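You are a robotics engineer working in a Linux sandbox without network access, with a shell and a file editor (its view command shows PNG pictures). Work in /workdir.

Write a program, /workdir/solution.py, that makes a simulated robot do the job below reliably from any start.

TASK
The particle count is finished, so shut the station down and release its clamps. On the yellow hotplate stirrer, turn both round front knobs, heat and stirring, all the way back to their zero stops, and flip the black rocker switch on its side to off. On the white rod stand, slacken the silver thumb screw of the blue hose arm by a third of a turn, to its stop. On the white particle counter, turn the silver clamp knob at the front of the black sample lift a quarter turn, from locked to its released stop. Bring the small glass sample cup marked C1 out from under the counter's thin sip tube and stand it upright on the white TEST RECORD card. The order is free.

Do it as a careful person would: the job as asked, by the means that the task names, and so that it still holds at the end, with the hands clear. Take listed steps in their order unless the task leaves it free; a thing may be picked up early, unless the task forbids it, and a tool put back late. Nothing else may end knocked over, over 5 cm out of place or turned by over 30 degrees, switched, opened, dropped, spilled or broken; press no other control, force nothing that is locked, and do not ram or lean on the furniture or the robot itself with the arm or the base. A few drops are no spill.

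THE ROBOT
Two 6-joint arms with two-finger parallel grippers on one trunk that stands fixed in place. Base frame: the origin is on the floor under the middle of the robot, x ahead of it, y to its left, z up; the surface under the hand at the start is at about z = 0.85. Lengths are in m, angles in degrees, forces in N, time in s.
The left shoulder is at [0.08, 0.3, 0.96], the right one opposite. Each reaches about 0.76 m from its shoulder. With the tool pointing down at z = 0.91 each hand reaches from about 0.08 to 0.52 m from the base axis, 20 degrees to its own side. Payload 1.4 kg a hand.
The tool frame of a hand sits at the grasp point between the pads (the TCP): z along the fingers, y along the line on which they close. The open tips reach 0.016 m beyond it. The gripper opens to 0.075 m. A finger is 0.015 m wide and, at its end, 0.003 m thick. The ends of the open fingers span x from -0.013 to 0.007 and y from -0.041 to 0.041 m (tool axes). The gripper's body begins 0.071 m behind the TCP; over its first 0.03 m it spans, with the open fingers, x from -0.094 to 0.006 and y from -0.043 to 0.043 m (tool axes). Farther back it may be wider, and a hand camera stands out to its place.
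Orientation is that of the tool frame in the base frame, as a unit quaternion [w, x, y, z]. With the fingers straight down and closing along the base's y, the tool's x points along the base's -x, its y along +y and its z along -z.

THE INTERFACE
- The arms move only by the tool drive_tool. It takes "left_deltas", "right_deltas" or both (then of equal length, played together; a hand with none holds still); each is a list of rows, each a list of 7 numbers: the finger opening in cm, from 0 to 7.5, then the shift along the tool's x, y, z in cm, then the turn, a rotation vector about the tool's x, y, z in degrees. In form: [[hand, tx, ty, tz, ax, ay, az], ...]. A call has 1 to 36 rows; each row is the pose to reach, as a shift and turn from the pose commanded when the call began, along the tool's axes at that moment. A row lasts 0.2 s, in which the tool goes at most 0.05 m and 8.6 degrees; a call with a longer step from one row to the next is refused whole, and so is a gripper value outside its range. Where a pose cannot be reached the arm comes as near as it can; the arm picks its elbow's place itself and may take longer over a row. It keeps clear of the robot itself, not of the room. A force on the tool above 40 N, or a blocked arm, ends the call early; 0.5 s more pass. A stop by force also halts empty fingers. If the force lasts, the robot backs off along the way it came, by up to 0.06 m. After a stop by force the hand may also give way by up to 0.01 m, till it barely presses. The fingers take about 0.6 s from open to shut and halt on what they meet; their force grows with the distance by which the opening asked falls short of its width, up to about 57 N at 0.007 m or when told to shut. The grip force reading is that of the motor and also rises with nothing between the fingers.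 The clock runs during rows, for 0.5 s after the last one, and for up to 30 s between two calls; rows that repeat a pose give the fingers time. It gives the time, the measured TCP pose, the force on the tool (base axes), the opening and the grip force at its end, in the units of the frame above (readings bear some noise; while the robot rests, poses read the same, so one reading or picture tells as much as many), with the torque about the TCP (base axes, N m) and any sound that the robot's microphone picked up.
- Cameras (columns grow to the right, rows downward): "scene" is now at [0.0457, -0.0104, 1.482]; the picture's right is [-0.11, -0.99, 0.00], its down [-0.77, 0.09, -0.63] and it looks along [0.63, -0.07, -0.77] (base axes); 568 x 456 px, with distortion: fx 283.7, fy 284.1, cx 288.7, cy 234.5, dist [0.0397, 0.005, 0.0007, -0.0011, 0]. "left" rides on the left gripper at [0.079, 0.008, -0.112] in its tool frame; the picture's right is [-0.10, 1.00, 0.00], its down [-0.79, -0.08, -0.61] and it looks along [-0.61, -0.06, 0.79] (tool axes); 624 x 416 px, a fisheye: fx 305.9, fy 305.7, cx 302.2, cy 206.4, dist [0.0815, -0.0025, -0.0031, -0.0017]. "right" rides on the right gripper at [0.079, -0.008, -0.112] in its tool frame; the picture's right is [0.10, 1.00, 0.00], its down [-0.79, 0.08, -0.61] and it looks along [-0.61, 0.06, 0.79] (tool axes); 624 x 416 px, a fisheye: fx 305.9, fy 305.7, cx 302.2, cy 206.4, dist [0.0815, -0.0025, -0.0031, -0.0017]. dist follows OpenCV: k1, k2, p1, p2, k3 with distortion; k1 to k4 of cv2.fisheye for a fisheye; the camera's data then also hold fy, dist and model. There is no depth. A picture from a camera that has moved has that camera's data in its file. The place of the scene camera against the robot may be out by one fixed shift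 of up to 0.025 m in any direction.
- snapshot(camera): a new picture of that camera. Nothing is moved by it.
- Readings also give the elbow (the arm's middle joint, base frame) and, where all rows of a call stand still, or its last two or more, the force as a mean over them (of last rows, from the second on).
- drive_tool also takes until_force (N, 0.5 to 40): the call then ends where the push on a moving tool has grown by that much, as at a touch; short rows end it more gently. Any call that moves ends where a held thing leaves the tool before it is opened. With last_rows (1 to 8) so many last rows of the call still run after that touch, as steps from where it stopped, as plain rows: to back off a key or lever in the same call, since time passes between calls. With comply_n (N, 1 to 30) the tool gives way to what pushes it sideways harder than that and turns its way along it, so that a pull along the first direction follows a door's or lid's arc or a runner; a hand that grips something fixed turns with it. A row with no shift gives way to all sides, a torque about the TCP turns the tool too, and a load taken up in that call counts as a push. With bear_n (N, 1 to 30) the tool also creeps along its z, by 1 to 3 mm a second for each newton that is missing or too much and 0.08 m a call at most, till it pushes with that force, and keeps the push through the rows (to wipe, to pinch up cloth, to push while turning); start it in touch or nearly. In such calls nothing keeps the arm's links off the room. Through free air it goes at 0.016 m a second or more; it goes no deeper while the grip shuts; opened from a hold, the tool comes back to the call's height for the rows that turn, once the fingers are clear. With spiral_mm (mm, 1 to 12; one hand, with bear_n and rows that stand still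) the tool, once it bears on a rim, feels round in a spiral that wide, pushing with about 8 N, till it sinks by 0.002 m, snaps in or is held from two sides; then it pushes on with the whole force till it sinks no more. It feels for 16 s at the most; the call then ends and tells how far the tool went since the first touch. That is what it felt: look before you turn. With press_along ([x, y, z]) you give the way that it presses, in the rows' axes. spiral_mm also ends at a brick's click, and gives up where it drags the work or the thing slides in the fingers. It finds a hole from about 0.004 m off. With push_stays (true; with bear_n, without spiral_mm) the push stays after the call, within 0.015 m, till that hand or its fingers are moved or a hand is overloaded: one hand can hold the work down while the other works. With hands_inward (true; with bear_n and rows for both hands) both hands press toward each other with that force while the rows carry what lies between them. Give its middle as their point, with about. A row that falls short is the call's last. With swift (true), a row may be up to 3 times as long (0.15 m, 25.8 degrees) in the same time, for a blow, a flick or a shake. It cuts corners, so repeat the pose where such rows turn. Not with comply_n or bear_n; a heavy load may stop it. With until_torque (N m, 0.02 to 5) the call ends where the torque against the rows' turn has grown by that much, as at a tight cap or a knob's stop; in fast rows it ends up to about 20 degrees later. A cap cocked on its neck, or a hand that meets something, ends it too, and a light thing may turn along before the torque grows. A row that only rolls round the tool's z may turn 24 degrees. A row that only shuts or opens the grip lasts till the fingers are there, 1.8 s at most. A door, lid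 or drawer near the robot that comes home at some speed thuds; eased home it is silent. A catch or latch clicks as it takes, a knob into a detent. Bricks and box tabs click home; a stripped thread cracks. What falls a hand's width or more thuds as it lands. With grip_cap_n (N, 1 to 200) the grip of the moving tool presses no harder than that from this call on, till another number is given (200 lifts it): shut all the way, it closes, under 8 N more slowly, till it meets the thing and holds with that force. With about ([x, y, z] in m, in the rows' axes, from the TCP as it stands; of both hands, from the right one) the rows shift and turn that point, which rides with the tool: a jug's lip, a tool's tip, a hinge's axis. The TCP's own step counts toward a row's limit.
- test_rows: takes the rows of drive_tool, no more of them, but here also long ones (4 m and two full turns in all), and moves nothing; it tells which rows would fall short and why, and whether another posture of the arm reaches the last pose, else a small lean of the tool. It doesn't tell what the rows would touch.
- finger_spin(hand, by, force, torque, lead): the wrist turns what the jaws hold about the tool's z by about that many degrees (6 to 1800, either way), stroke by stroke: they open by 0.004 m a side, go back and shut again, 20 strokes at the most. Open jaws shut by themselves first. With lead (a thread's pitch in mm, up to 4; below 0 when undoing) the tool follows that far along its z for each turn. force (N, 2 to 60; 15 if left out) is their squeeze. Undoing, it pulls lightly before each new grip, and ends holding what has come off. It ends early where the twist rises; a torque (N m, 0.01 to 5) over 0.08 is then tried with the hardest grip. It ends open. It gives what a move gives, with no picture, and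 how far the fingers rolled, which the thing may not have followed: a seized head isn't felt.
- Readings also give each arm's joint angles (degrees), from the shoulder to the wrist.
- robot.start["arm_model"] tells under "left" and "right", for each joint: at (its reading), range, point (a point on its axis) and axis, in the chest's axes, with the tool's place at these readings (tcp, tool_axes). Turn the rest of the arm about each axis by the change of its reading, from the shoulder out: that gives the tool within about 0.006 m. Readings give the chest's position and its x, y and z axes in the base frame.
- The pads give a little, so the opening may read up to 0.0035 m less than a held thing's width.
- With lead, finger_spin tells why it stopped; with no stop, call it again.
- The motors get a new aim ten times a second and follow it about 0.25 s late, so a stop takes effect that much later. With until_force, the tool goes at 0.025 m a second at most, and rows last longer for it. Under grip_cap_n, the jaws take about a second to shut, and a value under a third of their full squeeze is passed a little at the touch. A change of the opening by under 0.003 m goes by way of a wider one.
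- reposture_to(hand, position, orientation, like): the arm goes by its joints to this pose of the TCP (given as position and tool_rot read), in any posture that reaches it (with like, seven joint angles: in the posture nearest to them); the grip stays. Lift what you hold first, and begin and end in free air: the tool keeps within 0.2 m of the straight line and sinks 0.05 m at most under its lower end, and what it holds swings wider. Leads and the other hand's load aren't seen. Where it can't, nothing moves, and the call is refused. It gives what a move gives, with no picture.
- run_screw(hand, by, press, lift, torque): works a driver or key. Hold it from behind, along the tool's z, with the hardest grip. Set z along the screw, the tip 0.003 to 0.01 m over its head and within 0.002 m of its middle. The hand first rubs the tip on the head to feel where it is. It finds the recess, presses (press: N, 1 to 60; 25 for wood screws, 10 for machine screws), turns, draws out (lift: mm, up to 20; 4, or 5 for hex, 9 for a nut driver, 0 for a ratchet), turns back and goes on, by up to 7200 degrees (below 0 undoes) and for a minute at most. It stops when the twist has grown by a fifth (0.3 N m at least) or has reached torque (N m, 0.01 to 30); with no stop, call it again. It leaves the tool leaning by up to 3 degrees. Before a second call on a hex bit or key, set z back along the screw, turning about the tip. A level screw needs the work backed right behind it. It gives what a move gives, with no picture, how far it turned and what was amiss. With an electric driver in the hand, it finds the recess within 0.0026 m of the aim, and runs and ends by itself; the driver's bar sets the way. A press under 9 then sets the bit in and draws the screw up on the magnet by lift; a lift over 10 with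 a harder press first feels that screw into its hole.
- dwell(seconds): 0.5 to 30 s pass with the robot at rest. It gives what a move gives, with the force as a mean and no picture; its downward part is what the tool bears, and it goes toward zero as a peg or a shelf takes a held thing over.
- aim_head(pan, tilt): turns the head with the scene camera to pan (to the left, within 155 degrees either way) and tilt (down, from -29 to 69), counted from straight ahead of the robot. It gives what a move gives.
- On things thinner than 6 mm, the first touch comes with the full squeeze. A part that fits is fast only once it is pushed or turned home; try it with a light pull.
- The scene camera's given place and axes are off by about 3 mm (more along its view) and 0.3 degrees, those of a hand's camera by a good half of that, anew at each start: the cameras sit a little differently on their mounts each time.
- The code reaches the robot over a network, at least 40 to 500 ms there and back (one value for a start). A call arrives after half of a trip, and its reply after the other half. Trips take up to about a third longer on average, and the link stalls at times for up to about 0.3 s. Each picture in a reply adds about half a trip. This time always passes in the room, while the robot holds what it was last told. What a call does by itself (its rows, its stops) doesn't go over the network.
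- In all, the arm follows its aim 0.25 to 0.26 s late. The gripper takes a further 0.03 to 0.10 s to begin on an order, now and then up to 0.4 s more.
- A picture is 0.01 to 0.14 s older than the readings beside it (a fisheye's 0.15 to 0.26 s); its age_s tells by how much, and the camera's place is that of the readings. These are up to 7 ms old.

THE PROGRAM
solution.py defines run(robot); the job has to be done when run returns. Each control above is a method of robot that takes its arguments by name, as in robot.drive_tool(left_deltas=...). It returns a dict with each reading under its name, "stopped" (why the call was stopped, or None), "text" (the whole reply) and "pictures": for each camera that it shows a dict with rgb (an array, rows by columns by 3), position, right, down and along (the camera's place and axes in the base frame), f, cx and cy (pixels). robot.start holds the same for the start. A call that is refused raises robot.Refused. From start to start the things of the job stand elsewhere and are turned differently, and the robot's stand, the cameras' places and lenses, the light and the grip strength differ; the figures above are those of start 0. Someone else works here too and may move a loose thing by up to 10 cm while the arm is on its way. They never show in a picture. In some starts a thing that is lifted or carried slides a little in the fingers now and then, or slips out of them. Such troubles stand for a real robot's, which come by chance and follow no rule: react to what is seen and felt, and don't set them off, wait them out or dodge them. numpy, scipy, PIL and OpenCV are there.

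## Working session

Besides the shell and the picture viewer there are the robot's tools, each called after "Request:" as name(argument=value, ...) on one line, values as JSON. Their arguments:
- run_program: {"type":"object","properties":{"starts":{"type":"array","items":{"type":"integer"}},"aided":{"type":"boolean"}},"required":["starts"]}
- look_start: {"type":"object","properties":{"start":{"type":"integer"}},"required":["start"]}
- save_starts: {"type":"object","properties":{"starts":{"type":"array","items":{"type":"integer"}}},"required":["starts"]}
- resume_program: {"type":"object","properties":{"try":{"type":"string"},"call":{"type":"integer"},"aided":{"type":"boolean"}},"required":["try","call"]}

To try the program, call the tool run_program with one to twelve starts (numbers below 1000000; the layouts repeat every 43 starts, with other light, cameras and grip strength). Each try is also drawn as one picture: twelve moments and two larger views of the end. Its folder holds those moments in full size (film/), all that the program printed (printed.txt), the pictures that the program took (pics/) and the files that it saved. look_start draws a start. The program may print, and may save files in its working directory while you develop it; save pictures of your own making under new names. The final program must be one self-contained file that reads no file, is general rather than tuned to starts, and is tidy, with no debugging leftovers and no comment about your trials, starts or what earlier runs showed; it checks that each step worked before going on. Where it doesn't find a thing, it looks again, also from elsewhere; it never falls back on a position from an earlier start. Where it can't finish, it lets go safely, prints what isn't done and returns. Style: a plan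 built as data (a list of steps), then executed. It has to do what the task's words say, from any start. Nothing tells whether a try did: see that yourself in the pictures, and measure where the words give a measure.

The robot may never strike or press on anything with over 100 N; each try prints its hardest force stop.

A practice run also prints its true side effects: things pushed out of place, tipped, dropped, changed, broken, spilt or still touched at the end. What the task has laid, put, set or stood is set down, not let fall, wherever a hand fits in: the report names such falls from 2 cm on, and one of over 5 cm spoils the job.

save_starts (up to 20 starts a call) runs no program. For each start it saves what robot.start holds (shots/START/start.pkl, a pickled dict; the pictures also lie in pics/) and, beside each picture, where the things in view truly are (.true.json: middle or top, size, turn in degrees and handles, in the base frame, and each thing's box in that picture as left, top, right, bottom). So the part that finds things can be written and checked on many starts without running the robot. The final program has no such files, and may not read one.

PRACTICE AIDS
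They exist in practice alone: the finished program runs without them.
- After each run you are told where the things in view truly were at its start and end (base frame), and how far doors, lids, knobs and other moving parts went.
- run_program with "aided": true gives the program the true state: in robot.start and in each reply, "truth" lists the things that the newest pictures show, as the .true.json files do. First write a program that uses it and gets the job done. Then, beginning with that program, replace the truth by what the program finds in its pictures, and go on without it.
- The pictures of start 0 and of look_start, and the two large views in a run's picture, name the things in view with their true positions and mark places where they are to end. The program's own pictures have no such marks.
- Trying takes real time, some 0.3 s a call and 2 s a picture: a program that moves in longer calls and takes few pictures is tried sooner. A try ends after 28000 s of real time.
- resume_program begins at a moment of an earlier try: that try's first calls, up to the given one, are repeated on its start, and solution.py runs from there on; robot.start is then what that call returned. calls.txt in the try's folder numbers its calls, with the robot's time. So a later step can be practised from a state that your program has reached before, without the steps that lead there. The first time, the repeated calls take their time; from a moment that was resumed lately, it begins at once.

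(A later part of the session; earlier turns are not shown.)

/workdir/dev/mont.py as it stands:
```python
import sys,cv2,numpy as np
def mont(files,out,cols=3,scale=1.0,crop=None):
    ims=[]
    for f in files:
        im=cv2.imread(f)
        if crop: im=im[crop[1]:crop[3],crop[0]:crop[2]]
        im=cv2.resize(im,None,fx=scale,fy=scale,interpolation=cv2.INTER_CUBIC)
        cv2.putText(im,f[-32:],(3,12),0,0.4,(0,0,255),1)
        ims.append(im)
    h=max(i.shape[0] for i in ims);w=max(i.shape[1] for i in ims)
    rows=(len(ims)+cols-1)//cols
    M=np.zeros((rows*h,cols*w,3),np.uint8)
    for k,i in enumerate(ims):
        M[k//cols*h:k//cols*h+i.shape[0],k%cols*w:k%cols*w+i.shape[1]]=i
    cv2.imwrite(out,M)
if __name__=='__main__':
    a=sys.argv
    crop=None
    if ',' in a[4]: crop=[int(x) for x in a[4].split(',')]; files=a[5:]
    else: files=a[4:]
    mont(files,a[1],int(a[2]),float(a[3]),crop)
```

View /workdir/view/a.png

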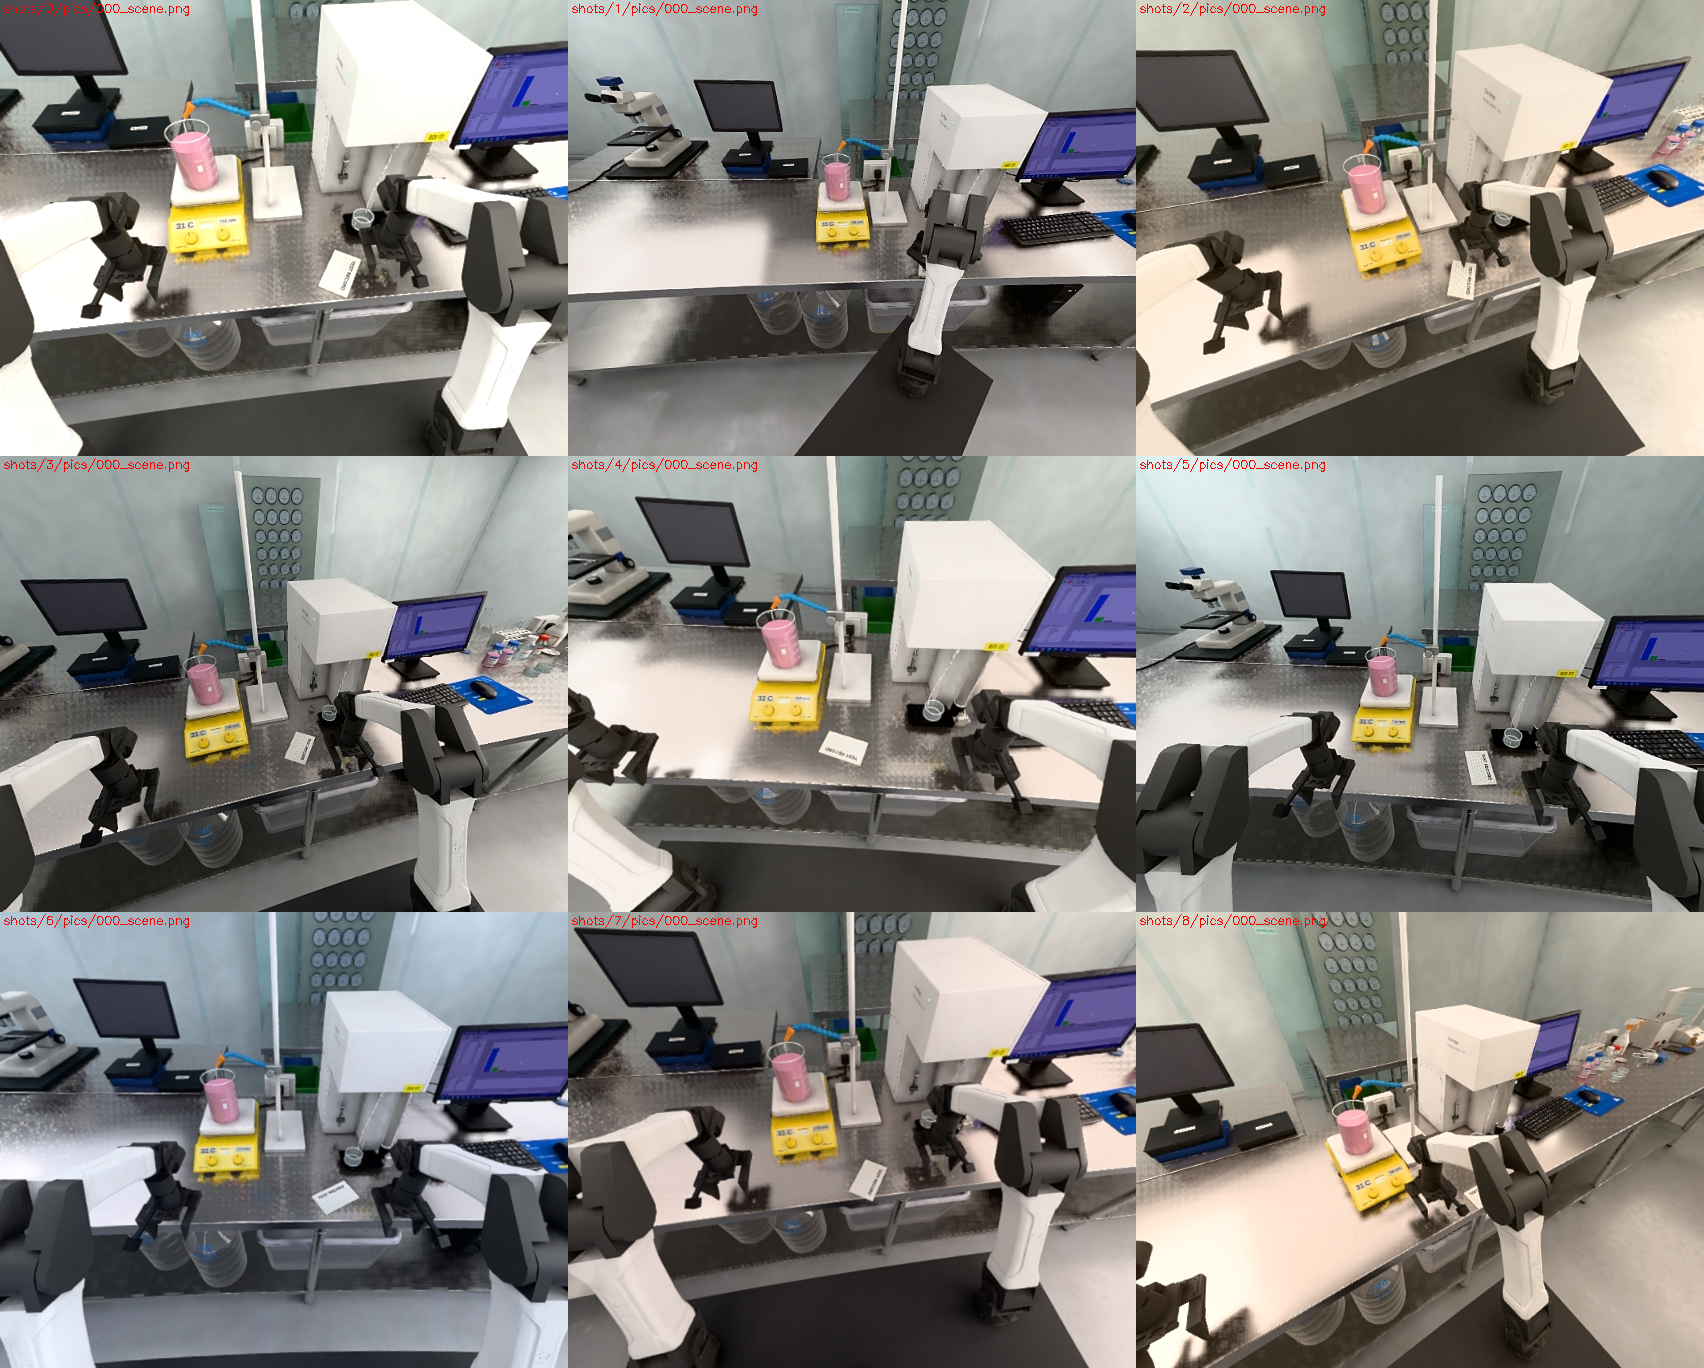

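View /workdir/view/b.png

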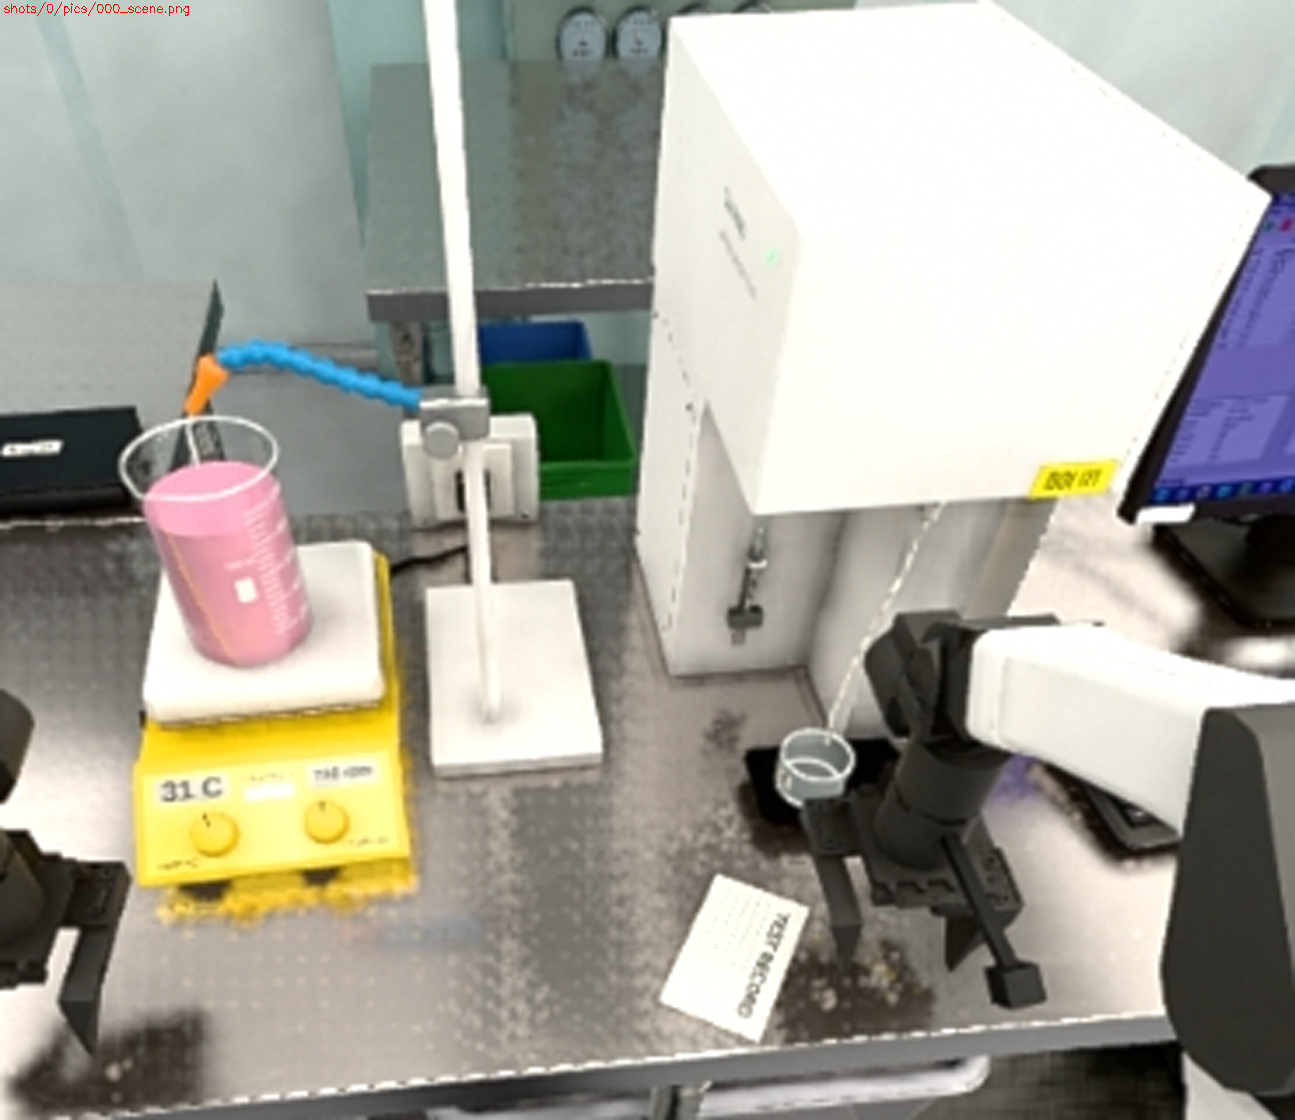

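```bash
cd /workdir; cat > dev/summ.py <<'E'
import json,pickle,glob,sys
import numpy as np
def truth(s):
    T={}
    for c in ['scene','left','right']:
        for t in json.load(open(f'shots/{s}/pics/000_{c}.true.json'))['things']:
            T.setdefault(t['name'],t)
    return T
if __name__=='__main__':
  for s in range(33):
    d=pickle.load(open(f'shots/{s}/start.pkl','rb'))
    T=truth(s)
    a=T['arm thumb screw']['axis']; yaw=np.degrees(np.arctan2(-a[1],-a[0]))
    o=np.array(T['arm thumb screw']['pivot'][:2]); c,sn=np.cos(np.radians(yaw)),np.sin(np.radians(yaw))
    R=np.array([[c,-sn],[sn,c]])
    f=lambda n:(np.round(R.T@(np.array(T[n]['centre'][:2])-o),3) if n in T else None)
    print(s,'yaw %.0f'%yaw,o,'heat',f('heat knob'),T['heat knob']['now'],T['stirring knob']['now'],'cup',f('sample cup'),'card',f('test record card'),T.get('test record card',{}).get('yaw'),'lift',f('sample lift'),np.round(d['left_position'],2),np.round(d['right_position'],2))
E
python3 dev/summ.py; python3 - <<'E'
import sys; sys.path.insert(0,'dev')
from summ import *
N={}
for s in range(33):
    for n,t in truth(s).items():
        if 'key' not in n and n not in N: N[n]=(s,t)
for n,v in N.items(): print(v)
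E
```

```text
0 yaw -0 [ 0.67  -0.008] heat [-0.122  0.199] 120.0 135.0 cup [-0.097 -0.279] card [-0.24  -0.189] 148.0 lift [-0.086 -0.344] [0.39 0.3  0.89] [ 0.4  -0.3   0.88]
1 yaw -45 [ 0.503 -0.727] heat [-0.122  0.2  ] 120.0 135.0 cup [-0.111 -0.305] card [-0.25  -0.156] -62.0 lift [-0.086 -0.344] [0.4  0.3  0.89] [ 0.19 -0.63  0.88]
2 yaw -0 [ 0.62  -0.208] heat [-0.122  0.199] 120.0 135.0 cup [-0.087 -0.269] card [-0.255 -0.039] 150.0 lift [-0.086 -0.344] [0.4  0.3  0.88] [ 0.4  -0.3   0.88]
3 yaw -0 [ 0.72  -0.058] heat [-0.122  0.199] 120.0 135.0 cup [-0.08  -0.273] card [-0.182 -0.125] 145.0 lift [-0.086 -0.344] [0.4  0.3  0.89] [ 0.4  -0.3   0.88]
4 yaw -0 [0.62  0.092] heat [-0.122  0.199] 120.0 135.0 cup [-0.09  -0.309] card [-0.21  -0.039] 73.0 lift [-0.086 -0.344] [0.27 0.58 0.89] [ 0.31 -0.3   0.88]
5 yaw -0 [0.77  0.042] heat [-0.122  0.199] 120.0 135.0 cup [-0.108 -0.293] card [-0.203 -0.179] -174.0 lift [-0.086 -0.344] [0.4  0.3  0.89] [ 0.4  -0.3   0.88]
6 yaw -0 [0.77  0.042] heat [-0.122  0.199] 120.0 135.0 cup [-0.103 -0.272] card [-0.238 -0.196] -62.0 lift [-0.086 -0.344] [0.4  0.3  0.88] [ 0.4  -0.3   0.88]
7 yaw -0 [ 0.67  -0.058] heat [-0.122  0.199] 120.0 135.0 cup [-0.072 -0.278] card [-0.26  -0.032] 147.0 lift [-0.086 -0.344] [0.4  0.3  0.89] [ 0.4  -0.3   0.88]
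8 yaw -0 [ 0.67  -0.358] heat [-0.122  0.199] 120.0 135.0 cup [-0.08  -0.262] card [-0.278 -0.138] -87.0 lift [-0.086 -0.344] [0.4  0.3  0.88] [ 0.39 -0.3   0.88]
9 yaw -0 [ 0.72  -0.008] heat [-0.122  0.199] 120.0 135.0 cup [-0.081 -0.303] card [-0.254 -0.185] 111.0 lift [-0.086 -0.344] [0.4  0.3  0.89] [ 0.4  -0.3   0.88]
10 yaw -0 [ 0.77  -0.008] heat [-0.122  0.199] 120.0 135.0 cup [-0.103 -0.27 ] card [-0.237  0.036] -44.0 lift [-0.086 -0.344] [0.4  0.3  0.88] [ 0.4  -0.3   0.88]
11 yaw -0 [ 0.62  -0.008] heat [-0.122  0.199] 120.0 135.0 cup [-0.072 -0.263] card [-0.243 -0.1  ] 100.0 lift [-0.086 -0.344] [0.4  0.3  0.89] [ 0.31 -0.3   0.88]
12 yaw -0 [0.77  0.042] heat [-0.122  0.199] 120.0 135.0 cup [-0.106 -0.27 ] card [-0.189 -0.173] 15.0 lift [-0.086 -0.344] [0.4  0.3  0.89] [ 0.4  -0.3   0.88]
13 yaw -0 [0.72  0.042] heat [-0.122  0.199] 120.0 135.0 cup [-0.101 -0.288] card [-0.22  -0.174] -62.0 lift [-0.086 -0.344] [0.4  0.3  0.88] [ 0.4  -0.3   0.88]
14 yaw -0 [ 0.77  -0.058] heat [-0.122  0.199] 120.0 135.0 cup [-0.109 -0.327] card [-0.229 -0.074] -110.0 lift [-0.086 -0.344] [0.4  0.3  0.89] [ 0.4  -0.3   0.88]
15 yaw -0 [ 0.67  -0.058] heat [-0.122  0.199] 120.0 135.0 cup [-0.08  -0.294] card [-0.218 -0.168] -41.0 lift [-0.086 -0.344] [0.4  0.3  0.88] [ 0.4  -0.3   0.88]
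16 yaw -0 [ 0.72  -0.008] heat [-0.122  0.199] 120.0 135.0 cup [-0.103 -0.328] card [-0.252  0.002] 94.0 lift [-0.086 -0.344] [0.4  0.3  0.89] [ 0.4  -0.3   0.88]
17 yaw -0 [ 0.67  -0.058] heat [-0.122  0.199] 120.0 135.0 cup [-0.081 -0.283] card [-0.261 -0.012] 45.0 lift [-0.086 -0.344] [0.4  0.3  0.88] [ 0.4  -0.3   0.88]
18 yaw -0 [ 0.72  -0.008] heat [-0.122  0.199] 120.0 135.0 cup [-0.084 -0.264] card [-0.266  0.009] 127.0 lift [-0.086 -0.344] [0.4  0.3  0.89] [ 0.4  -0.3   0.88]
19 yaw -0 [0.72  0.092] heat [-0.122  0.199] 120.0 135.0 cup [-0.096 -0.319] card [-0.181 -0.234] -108.0 lift [-0.086 -0.344] [0.4  0.3  0.88] [ 0.4  -0.3   0.88]
20 yaw -0 [0.77  0.042] heat [-0.122  0.199] 120.0 135.0 cup [-0.075 -0.275] card [-0.229 -0.15 ] 9.0 lift [-0.086 -0.344] [0.4  0.3  0.89] [ 0.4  -0.3   0.88]
21 yaw -0 [ 0.77  -0.008] heat [-0.122  0.199] 120.0 135.0 cup [-0.11  -0.326] card [-0.181 -0.124] 37.0 lift [-0.086 -0.344] [0.4  0.3  0.88] [ 0.4  -0.3   0.88]
22 yaw -0 [ 0.77  -0.058] heat [-0.122  0.199] 120.0 135.0 cup [-0.102 -0.325] card [-0.236 -0.211] -143.0 lift [-0.086 -0.344] [0.39 0.3  0.89] [ 0.39 -0.3   0.88]
23 yaw -0 [ 0.67  -0.058] heat [-0.122  0.199] 120.0 135.0 cup [-0.092 -0.275] card [-0.213 -0.147] 42.0 lift [-0.086 -0.344] [0.4  0.3  0.88] [ 0.4  -0.3   0.88]
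24 yaw -0 [0.67  0.142] heat [-0.122  0.199] 120.0 135.0 cup [-0.083 -0.324] card [-0.191 -0.014] 8.0 lift [-0.086 -0.344] [0.25 0.6  0.89] [ 0.4  -0.3   0.88]
25 yaw -0 [ 0.77  -0.008] heat [-0.122  0.199] 120.0 135.0 cup [-0.11  -0.281] card [-0.251 -0.032] -76.0 lift [-0.086 -0.344] [0.4  0.3  0.89] [ 0.4  -0.3   0.88]
26 yaw -0 [ 0.67  -0.058] heat [-0.122  0.199] 120.0 135.0 cup [-0.078 -0.304] card [-0.256 -0.134] -117.0 lift [-0.086 -0.344] [0.4  0.3  0.88] [ 0.39 -0.3   0.88]
27 yaw -0 [ 0.72  -0.108] heat [-0.122  0.199] 120.0 135.0 cup [-0.101 -0.263] card [-0.23  -0.075] 32.0 lift [-0.086 -0.344] [0.4  0.3  0.89] [ 0.4  -0.3   0.88]
28 yaw -0 [0.77  0.042] heat [-0.122  0.199] 120.0 135.0 cup [-0.104 -0.272] card [-0.27  -0.142] -91.0 lift [-0.086 -0.344] [0.4  0.3  0.89] [ 0.4  -0.3   0.88]
29 yaw -0 [0.67  0.242] heat [-0.122  0.199] 120.0 135.0 cup [-0.077 -0.325] card [-0.275 -0.082] 89.0 lift None [0.21 0.62 0.88] [ 0.4  -0.3   0.88]
30 yaw -0 [ 0.67  -0.008] heat [-0.122  0.199] 120.0 135.0 cup [-0.107 -0.322] card [-0.259 -0.055] -106.0 lift [-0.086 -0.344] [0.4  0.3  0.88] [ 0.4  -0.3   0.88]
31 yaw -0 [ 0.72  -0.008] heat [-0.122  0.199] 120.0 135.0 cup [-0.114 -0.326] card [-0.215 -0.059] 86.0 lift [-0.086 -0.344] [0.4  0.3  0.89] [ 0.4  -0.3   0.88]
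32 yaw -0 [ 0.67  -0.058] heat [-0.122  0.199] 120.0 135.0 cup [-0.102 -0.271] card [-0.267 -0.225] 180.0 lift [-0.086 -0.344] [0.4  0.3  0.89] [ 0.4  -0.3   0.88]
(0, {'name': 'heat knob', 'centre': [0.548, 0.191, 0.901], 'handles': [[0.547, 0.191, 0.902]], 'moves': 'turns', 'axis': [0.46, 0.02, -0.89], 'pivot': [0.551, 0.192, 0.893], 'now': 120.0, 'shut_open': [0.0, 270.0], 'box': [184, 232, 199, 245]})
(0, {'name': 'stirring knob', 'centre': [0.551, 0.107, 0.901], 'handles': [[0.551, 0.107, 0.902]], 'moves': 'turns', 'axis': [0.46, 0.02, -0.89], 'pivot': [0.555, 0.108, 0.893], 'now': 135.0, 'shut_open': [0.0, 270.0], 'box': [217, 228, 230, 242]})
(0, {'name': 'arm thumb screw', 'centre': [0.655, -0.008, 1.152], 'handles': [[0.654, -0.008, 1.152]], 'moves': 'turns', 'axis': [-1.0, 0.0, 0.0], 'pivot': [0.67, -0.008, 1.152], 'now': 0.0, 'shut_open': [0.0, 120.0], 'box': [250, 120, 262, 131]})
(0, {'name': 'sample cup', 'centre': [0.573, -0.287, 0.892], 'size': [0.057, 0.056, 0.036], 'yaw': -170.0, 'tilt': 0, 'foot_top_z': [0.874, 0.91], 'box': [352, 209, 374, 230]})
(0, {'name': 'test record card', 'centre': [0.43, -0.197, 0.851], 'size': [0.127, 0.076, 0.002], 'yaw': 148.0, 'tilt': 0, 'foot_top_z': [0.85, 0.852], 'box': [318, 250, 361, 298]})
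(0, {'name': 'sample lift', 'centre': [0.584, -0.352, 0.884], 'handles': [[0.593, -0.394, 0.908]], 'moves': 'slides', 'axis': [0.0, 0.0, 1.0], 'now': -0.0, 'shut_open': [0.0, 0.035], 'box': [342, 210, 389, 236]})
(1, {'name': 'stirrer power switch', 'centre': [0.697, -0.54, 0.902], 'handles': [[0.699, -0.538, 0.902]], 'moves': 'turns', 'axis': [0.0, 0.0, 1.0], 'pivot': [0.696, -0.542, 0.902], 'now': 13.0, 'shut_open': [-13.0, 13.0]})
(1, {'name': 'lift clamp knob', 'centre': [0.141, -0.91, 0.902], 'handles': [[0.139, -0.909, 0.902]], 'moves': 'turns', 'axis': [-0.71, 0.71, 0.0], 'pivot': [0.156, -0.926, 0.902], 'now': 0.0, 'shut_open': [0.0, 90.0], 'box': [415, 224, 423, 234]})
(1, {'name': 'tube stand', 'centre': [0.535, -0.815, 1.21], 'size': [0.15, 0.245, 0.72], 'yaw': -135.0, 'tilt': 0, 'foot_top_z': [0.85, 1.57], 'box': [300, -2, 341, 227]})
(1, {'name': 'tote lid', 'centre': [0.332, -0.863, 0.539], 'size': [0.597, 0.422, 0.031], 'yaw': -135.0, 'tilt': 0, 'foot_top_z': [0.524, 0.554], 'box': [294, 285, 422, 309]})
(2, {'name': 'hotplate stirrer', 'centre': [0.649, -0.044, 0.9], 'size': [0.206, 0.346, 0.1], 'yaw': -87.0, 'tilt': 0, 'foot_top_z': [0.85, 0.95], 'box': [205, 180, 286, 272]})
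(2, {'name': 'blue hose arm', 'centre': [0.636, -0.175, 1.165], 'handles': [[0.638, -0.141, 1.181]], 'moves': 'turns', 'axis': [0.0, 0.0, 1.0], 'pivot': [0.632, -0.228, 1.155], 'now': 0.0, 'shut_open': [0.0, 110.0], 'box': [227, 134, 300, 168]})
(2, {'name': 'big beaker', 'centre': [0.676, -0.034, 1.03], 'size': [0.108, 0.105, 0.159], 'yaw': -38.0, 'tilt': 0, 'foot_top_z': [0.95, 1.109], 'box': [206, 154, 250, 214]})
```

Request:
look_start(start=4)

```text
time: 0.0
left_position: [0.2738, 0.5839, 0.8877]
left_tool_rot: [0.001, -0.001, 1.0, 0.006]
left_wrist_force: [0.0, 0.6, 0.2]
left_ft_torque: [0.0, -0.01, -0.01]
left_opening: 0.0752
left_grasp_force: 0.0
left_joint angles: [-47.6, 26.5, 0.0, 92.9, 59.9, 90.4, -47.5]
left_elbow: [0.1544, 0.4016, 1.1931]
right_position: [0.3069, -0.2974, 0.8847]
right_tool_rot: [0.003, -0.005, 1.0, 0.004]
right_wrist_force: [-0.1, 0.5, -0.1]
right_ft_torque: [-0.02, -0.02, 0.0]
right_opening: 0.0749
right_grasp_force: 0.0
right_joint angles: [0.3, 7.9, 0.0, 118.3, 53.4, 89.5, -0.2]
right_elbow: [0.1178, -0.3011, 1.2201]
chest position: [-0.0, -0.0, 0.9601]
chest axes: [[1.0, 0.0, 0.0], [0.0, 1.0, 0.0], [0.0, 0.0, 1.0]]
head pan, tilt: [3.0, 47.6]
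pictures: runs/003_start4/pics/000_scene.png, runs/003_start4/pics/000_right.png, runs/003_start4/pics/000_left.png
```

View /workdir/runs/003_start4/pics/000_scene.png

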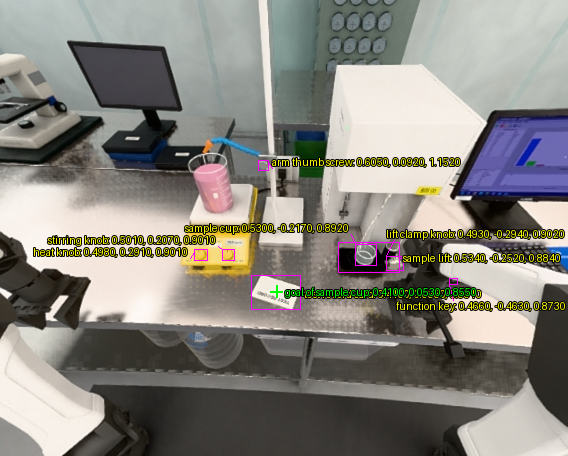

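```bash
cd /workdir; python3 dev/mont.py view/a.png 2 4 200,100,420,300 shots/{4,12,19,24}/pics/000_scene.png;  python3 dev/mont.py view/b.png 3 1 shots/{24,29,22,27,31,32}/pics/000_scene.png
```

```text
(no output)
```

View /workdir/view/a.png

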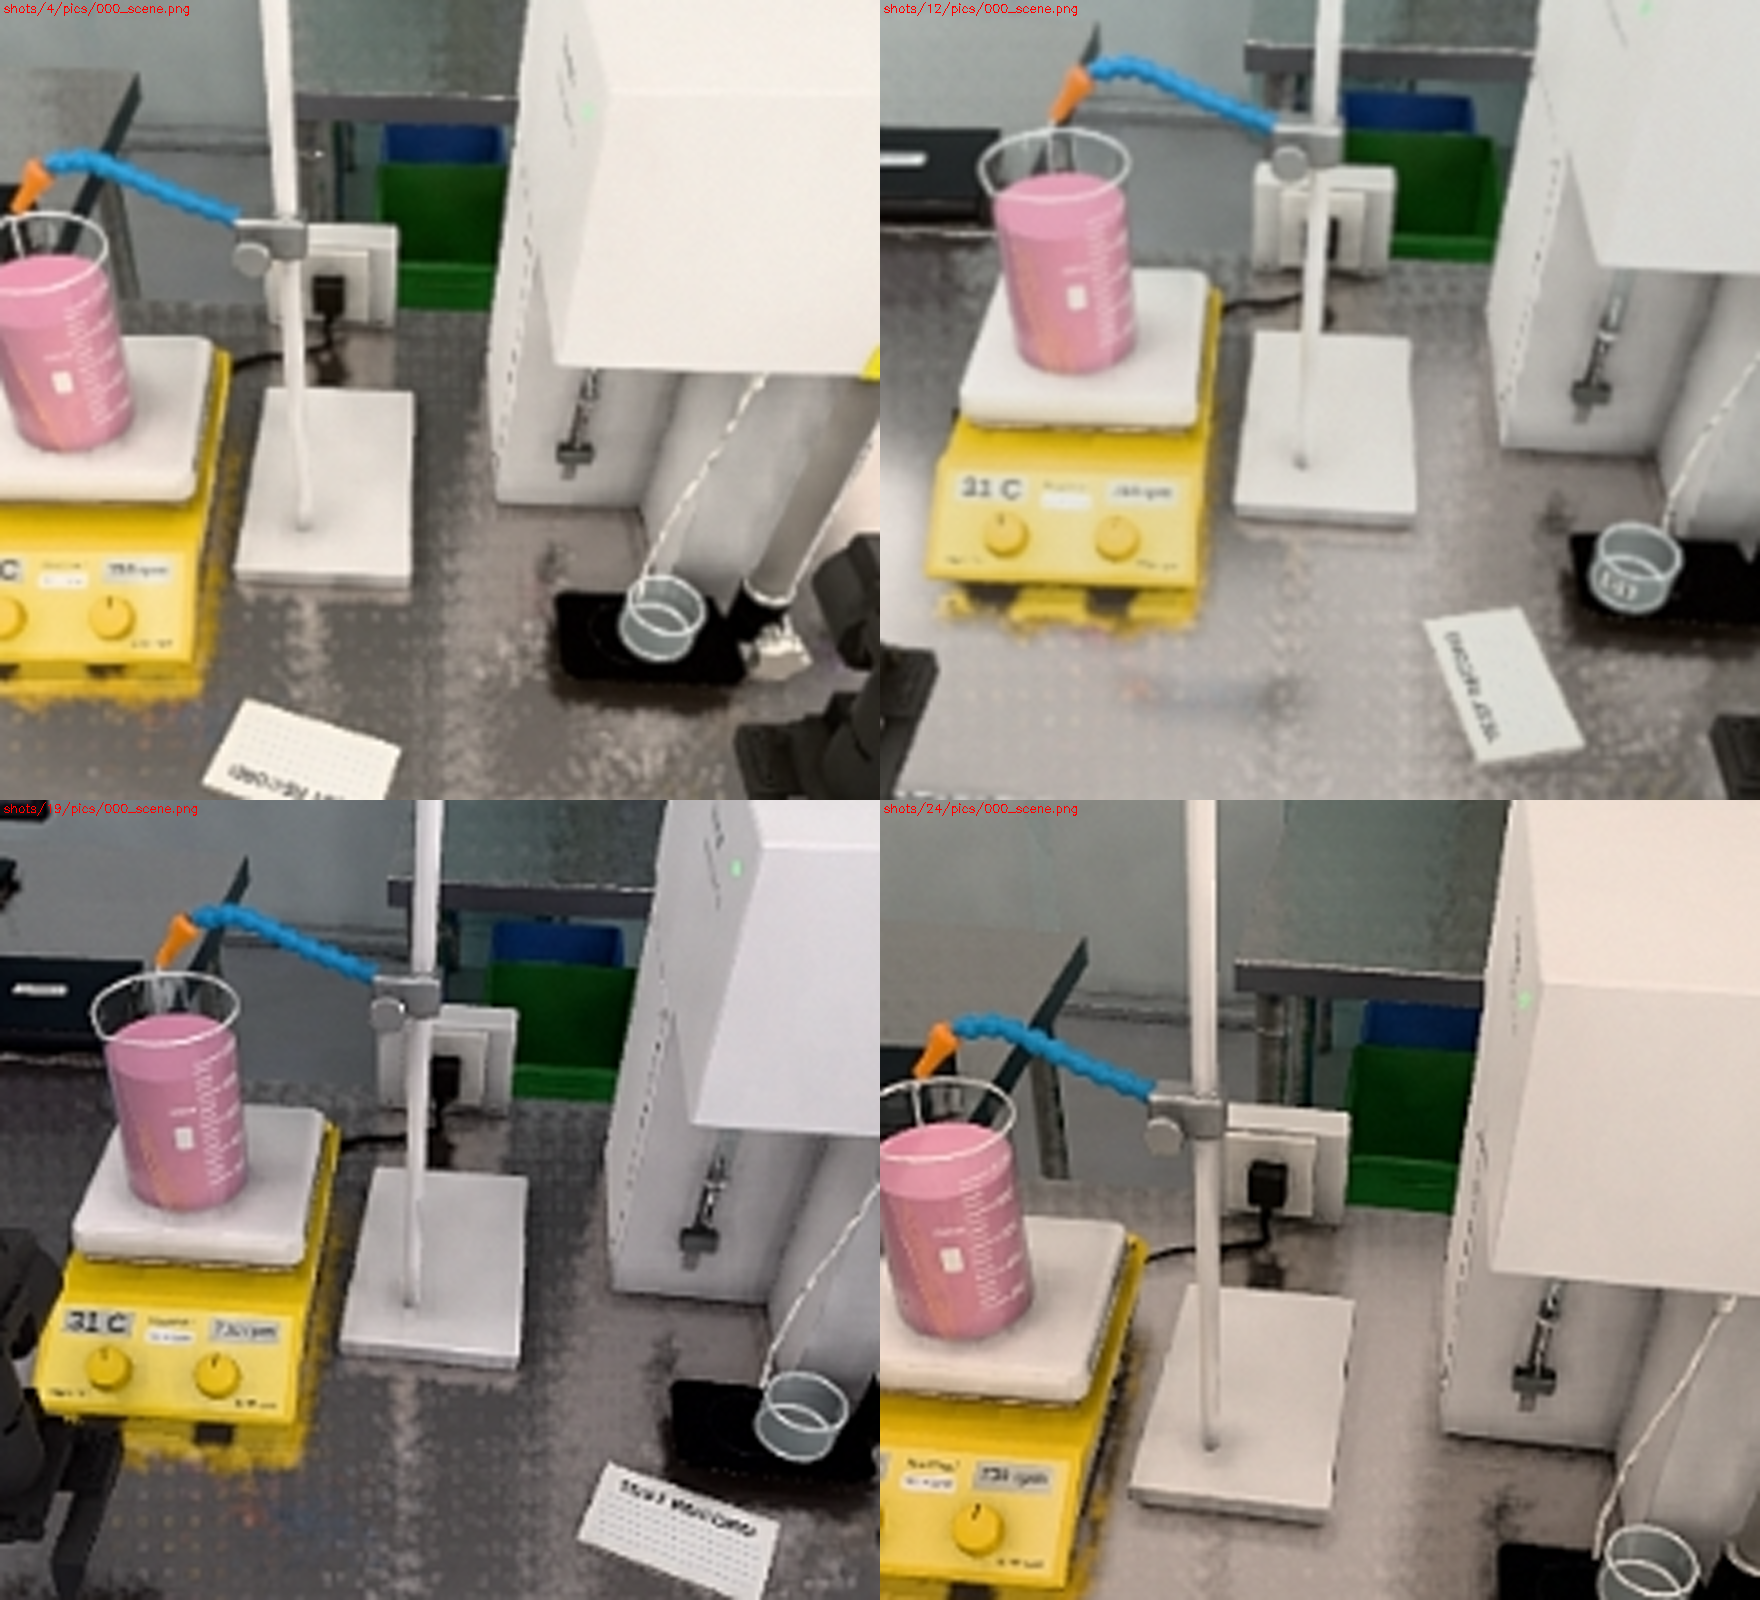

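Request:
save_starts(starts=[33,34,35,36,37,38,39,40,41,42,43,44,51,72])

```text
shots/33: start.pkl, pics/000_scene.true.json, pics/000_right.true.json, pics/000_left.true.json
shots/34: start.pkl, pics/000_scene.true.json, pics/000_right.true.json, pics/000_left.true.json
shots/35: start.pkl, pics/000_scene.true.json, pics/000_right.true.json, pics/000_left.true.json
shots/36: start.pkl, pics/000_scene.true.json, pics/000_right.true.json, pics/000_left.true.json
shots/37: start.pkl, pics/000_scene.true.json, pics/000_right.true.json, pics/000_left.true.json
shots/38: start.pkl, pics/000_scene.true.json, pics/000_right.true.json, pics/000_left.true.json
shots/39: start.pkl, pics/000_scene.true.json, pics/000_right.true.json, pics/000_left.true.json
shots/40: start.pkl, pics/000_scene.true.json, pics/000_right.true.json, pics/000_left.true.json
shots/41: start.pkl, pics/000_scene.true.json, pics/000_right.true.json, pics/000_left.true.json
shots/42: start.pkl, pics/000_scene.true.json, pics/000_right.true.json, pics/000_left.true.json
shots/43: start.pkl, pics/000_scene.true.json, pics/000_right.true.json, pics/000_left.true.json
shots/44: start.pkl, pics/000_scene.true.json, pics/000_right.true.json, pics/000_left.true.json
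shots/51: start.pkl, pics/000_scene.true.json, pics/000_right.true.json, pics/000_left.true.json
shots/72: start.pkl, pics/000_scene.true.json, pics/000_right.true.json, pics/000_left.true.json
```

```bash
cd /workdir; sed -i 's/for s in range(33)/for s in list(range(33,45))+[51,72]/' dev/summ.py; python3 dev/summ.py; python3 -c "
import pickle
for s in [1,4,29]:
  d=pickle.load(open(f'shots/{s}/start.pkl','rb'))
  print(d['arm_model']); print(d['left_tool_rot'],d['right_tool_rot'])
"
```

```text
33 yaw -0 [ 0.77  -0.058] heat [-0.122  0.199] 120.0 135.0 cup [-0.101 -0.316] card [-0.188 -0.045] -179.0 lift [-0.086 -0.344] [0.4  0.3  0.89] [ 0.4  -0.3   0.88]
34 yaw -0 [ 0.77  -0.158] heat [-0.122  0.199] 120.0 135.0 cup [-0.093 -0.317] card [-0.212 -0.042] -175.0 lift [-0.086 -0.344] [0.4  0.3  0.89] [ 0.4  -0.3   0.88]
35 yaw -0 [0.72  0.092] heat [-0.122  0.199] 120.0 135.0 cup [-0.085 -0.271] card [-0.265 -0.204] -27.0 lift [-0.086 -0.344] [0.39 0.3  0.89] [ 0.4  -0.3   0.88]
36 yaw -0 [0.77  0.042] heat [-0.122  0.199] 120.0 135.0 cup [-0.107 -0.293] card [-0.223 -0.154] 160.0 lift [-0.086 -0.344] [0.4  0.3  0.89] [ 0.4  -0.3   0.88]
37 yaw -0 [ 0.77  -0.158] heat [-0.122  0.199] 120.0 135.0 cup [-0.101 -0.311] card [-0.204 -0.214] 81.0 lift [-0.086 -0.344] [0.4  0.3  0.89] [ 0.39 -0.3   0.88]
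38 yaw -0 [ 0.67  -0.058] heat [-0.122  0.199] 120.0 135.0 cup [-0.088 -0.298] card [-0.231 -0.121] 65.0 lift [-0.086 -0.344] [0.4  0.3  0.89] [ 0.4  -0.3   0.88]
39 yaw -0 [ 0.72  -0.008] heat [-0.122  0.199] 120.0 135.0 cup [-0.088 -0.279] card [-0.238 -0.084] 130.0 lift [-0.086 -0.344] [0.39 0.3  0.89] [ 0.4  -0.3   0.88]
40 yaw -0 [ 0.77  -0.058] heat [-0.122  0.199] 120.0 135.0 cup [-0.105 -0.276] card [-0.199 -0.02 ] -13.0 lift [-0.086 -0.344] [0.4  0.3  0.88] [ 0.4  -0.3   0.88]
41 yaw -0 [ 0.72  -0.008] heat [-0.122  0.199] 120.0 135.0 cup [-0.101 -0.274] card [-0.19 -0.14] 26.0 lift [-0.086 -0.344] [0.4  0.3  0.88] [ 0.39 -0.3   0.88]
42 yaw -0 [ 0.72  -0.008] heat [-0.122  0.199] 120.0 135.0 cup [-0.101 -0.285] card [-0.276  0.017] -84.0 lift [-0.086 -0.344] [0.4  0.3  0.89] [ 0.4  -0.3   0.88]
43 yaw -0 [ 0.67  -0.008] heat [-0.122  0.199] 120.0 135.0 cup [-0.097 -0.279] card [-0.24  -0.189] 148.0 lift [-0.086 -0.344] [0.39 0.3  0.89] [ 0.4  -0.3   0.88]
44 yaw -45 [ 0.503 -0.727] heat [-0.122  0.2  ] 120.0 135.0 cup [-0.111 -0.305] card [-0.25  -0.156] -62.0 lift [-0.086 -0.344] [0.4  0.3  0.89] [ 0.19 -0.63  0.88]
51 yaw -0 [ 0.67  -0.358] heat [-0.122  0.199] 120.0 135.0 cup [-0.08  -0.262] card [-0.278 -0.138] -87.0 lift [-0.086 -0.344] [0.4  0.3  0.88] [ 0.39 -0.3   0.88]
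72 yaw -0 [0.67  0.242] heat [-0.122  0.199] 120.0 135.0 cup [-0.077 -0.325] card [-0.275 -0.082] 89.0 lift None [0.21 0.62 0.88] [ 0.4  -0.3   0.88]
{'left': {'at': [0.19, 26.69, 0.0, 93.18, 60.11, 89.65, -0.31], 'range': [[-148.0, 173.0], [-88.0, 118.0], [0.0, 0.0], [2.0, 175.0], [-88.0, 88.0], [2.0, 178.0], [-118.0, 118.0]], 'point': [[0.06, 0.3, -0.0409], [0.08, 0.2999, 0.0], [0.08, 0.2999, 0.0], [0.1986, 0.2995, 0.2359], [0.4409, 0.2987, 0.1659], [0.4805, 0.2986, 0.0919], [0.441, 0.2986, 0.0566]], 'axis': [[0.0, 0.0, -1.0], [0.0032, 1.0, 0.0], [0.0, 0.0, 0.0], [0.0032, 1.0, 0.0], [0.0032, 1.0, 0.0], [1.0, -0.0032, 0.0004], [-0.0004, 0.0061, 1.0]], 'slides': [False, False, False, False, False, False, False], 'tcp': [0.397, 0.2981, -0.0744], 'tool_axes': [[-1.0, 0.0087, -0.0005], [0.0087, 0.9999, -0.0061], [0.0004, -0.0061, -1.0]]}, 'right': {'at': [-62.02, 24.57, 0.0, 97.14, 58.21, 90.7, -61.83], 'range': [[-148.0, 173.0], [-88.0, 118.0], [0.0, 0.0], [2.0, 175.0], [-88.0, 88.0], [2.0, 178.0], [-118.0, 118.0]], 'point': [[0.06, -0.3, -0.0409], [0.0694, -0.3177, 0.0], [0.0694, -0.3177, 0.0], [0.1209, -0.4146, 0.2401], [0.2335, -0.6265, 0.1623], [0.252, -0.6615, 0.0884], [0.2331, -0.6269, 0.0531]], 'axis': [[0.0, 0.0, 1.0], [0.8831, 0.4691, 0.0], [0.0, 0.0, 0.0], [0.8831, 0.4691, 0.0], [0.8831, 0.4691, 0.0], [-0.4691, 0.8831, -0.0014], [-0.0102, -0.007, -0.9999]], 'slides': [False, False, False, False, False, False, False], 'tcp': [0.1878, -0.6276, -0.0775], 'tool_axes': [[-0.9999, 0.0033, 0.0102], [0.0033, 1.0, -0.007], [-0.0102, -0.007, -0.9999]]}}
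[0.0, 0.004, 1.0, -0.003] [-0.005, 0.002, 1.0, -0.003]
{'left': {'at': [-47.59, 26.53, 0.0, 92.89, 59.93, 90.39, -47.52], 'range': [[-148.0, 173.0], [-88.0, 118.0], [0.0, 0.0], [2.0, 175.0], [-88.0, 88.0], [2.0, 178.0], [-118.0, 118.0]], 'point': [[0.06, 0.3, -0.0409], [0.0735, 0.3148, 0.0], [0.0735, 0.3148, 0.0], [0.153, 0.4018, 0.2362], [0.3168, 0.5812, 0.1681], [0.344, 0.611, 0.0945], [0.3175, 0.5823, 0.0588]], 'axis': [[0.0, 0.0, -1.0], [-0.7384, 0.6744, 0.0], [0.0, 0.0, 0.0], [-0.7384, 0.6744, 0.0], [-0.7384, 0.6744, 0.0], [0.6743, 0.7383, 0.0113], [-0.0026, -0.0129, 0.9999]], 'slides': [False, False, False, False, False, False, False], 'tcp': [0.2738, 0.5839, -0.0723], 'tool_axes': [[-1.0, -0.0014, -0.0026], [-0.0014, 0.9999, 0.0129], [0.0026, 0.0129, -0.9999]]}, 'right': {'at': [0.34, 7.88, 0.0, 118.33, 53.44, 89.55, -0.22], 'range': [[-148.0, 173.0], [-88.0, 118.0], [0.0, 0.0], [2.0, 175.0], [-88.0, 88.0], [2.0, 178.0], [-118.0, 118.0]], 'point': [[0.06, -0.3, -0.0409], [0.08, -0.2999, 0.0], [0.08, -0.2999, 0.0], [0.1162, -0.2996, 0.2615], [0.3493, -0.2983, 0.1652], [0.3893, -0.298, 0.0914], [0.35, -0.298, 0.0559]], 'axis': [[0.0, 0.0, 1.0], [-0.0059, 1.0, 0.0], [0.0, 0.0, 0.0], [-0.0059, 1.0, 0.0], [-0.0059, 1.0, 0.0], [-1.0, -0.0059, -0.0062], [0.0061, 0.008, -1.0]], 'slides': [False, False, False, False, False, False, False], 'tcp': [0.3068, -0.2974, -0.0754], 'tool_axes': [[-0.9999, -0.0098, -0.0062], [-0.0099, 0.9999, 0.0079], [0.0061, 0.008, -1.0]]}}
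[0.001, -0.001, 1.0, 0.006] [0.003, -0.005, 1.0, 0.004]
{'left': {'at': [-59.17, 25.22, 0.0, 96.11, 58.64, 90.45, -58.94], 'range': [[-148.0, 173.0], [-88.0, 118.0], [0.0, 0.0], [2.0, 175.0], [-88.0, 88.0], [2.0, 178.0], [-118.0, 118.0]], 'point': [[0.06, 0.3, -0.0409], [0.0703, 0.3172, 0.0], [0.0703, 0.3172, 0.0], [0.1279, 0.4138, 0.2388], [0.2512, 0.6202, 0.1627], [0.2714, 0.6542, 0.0887], [0.251, 0.6204, 0.0534]], 'axis': [[0.0, 0.0, -1.0], [-0.8587, 0.5125, 0.0], [0.0, 0.0, 0.0], [-0.8587, 0.5125, 0.0], [-0.8587, 0.5125, 0.0], [0.5125, 0.8587, 0.0005], [0.0065, -0.0044, 1.0]], 'slides': [False, False, False, False, False, False, False], 'tcp': [0.2061, 0.6208, -0.0773], 'tool_axes': [[-1.0, -0.0041, 0.0065], [-0.004, 1.0, 0.0045], [-0.0065, 0.0044, -1.0]]}, 'right': {'at': [0.26, 26.8, 0.0, 93.23, 59.59, 90.1, -0.29], 'range': [[-148.0, 173.0], [-88.0, 118.0], [0.0, 0.0], [2.0, 175.0], [-88.0, 88.0], [2.0, 178.0], [-118.0, 118.0]], 'point': [[0.06, -0.3, -0.0409], [0.08, -0.2999, 0.0], [0.08, -0.2999, 0.0], [0.1991, -0.2994, 0.2356], [0.4412, -0.2983, 0.1649], [0.4812, -0.2981, 0.0912], [0.4419, -0.2984, 0.0556]], 'axis': [[0.0, 0.0, 1.0], [-0.0045, 1.0, 0.0], [0.0, 0.0, 0.0], [-0.0045, 1.0, 0.0], [-0.0045, 1.0, 0.0], [-1.0, -0.0045, -0.0066], [0.0066, -0.0017, -1.0]], 'slides': [False, False, False, False, False, False, False], 'tcp': [0.3988, -0.299, -0.0756], 'tool_axes': [[-0.9999, -0.0095, -0.0066], [-0.0095, 1.0, -0.0017], [0.0066, -0.0017, -1.0]]}}
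[-0.003, -0.002, 1.0, 0.003] [0.003, -0.004, 1.0, -0.001]
```

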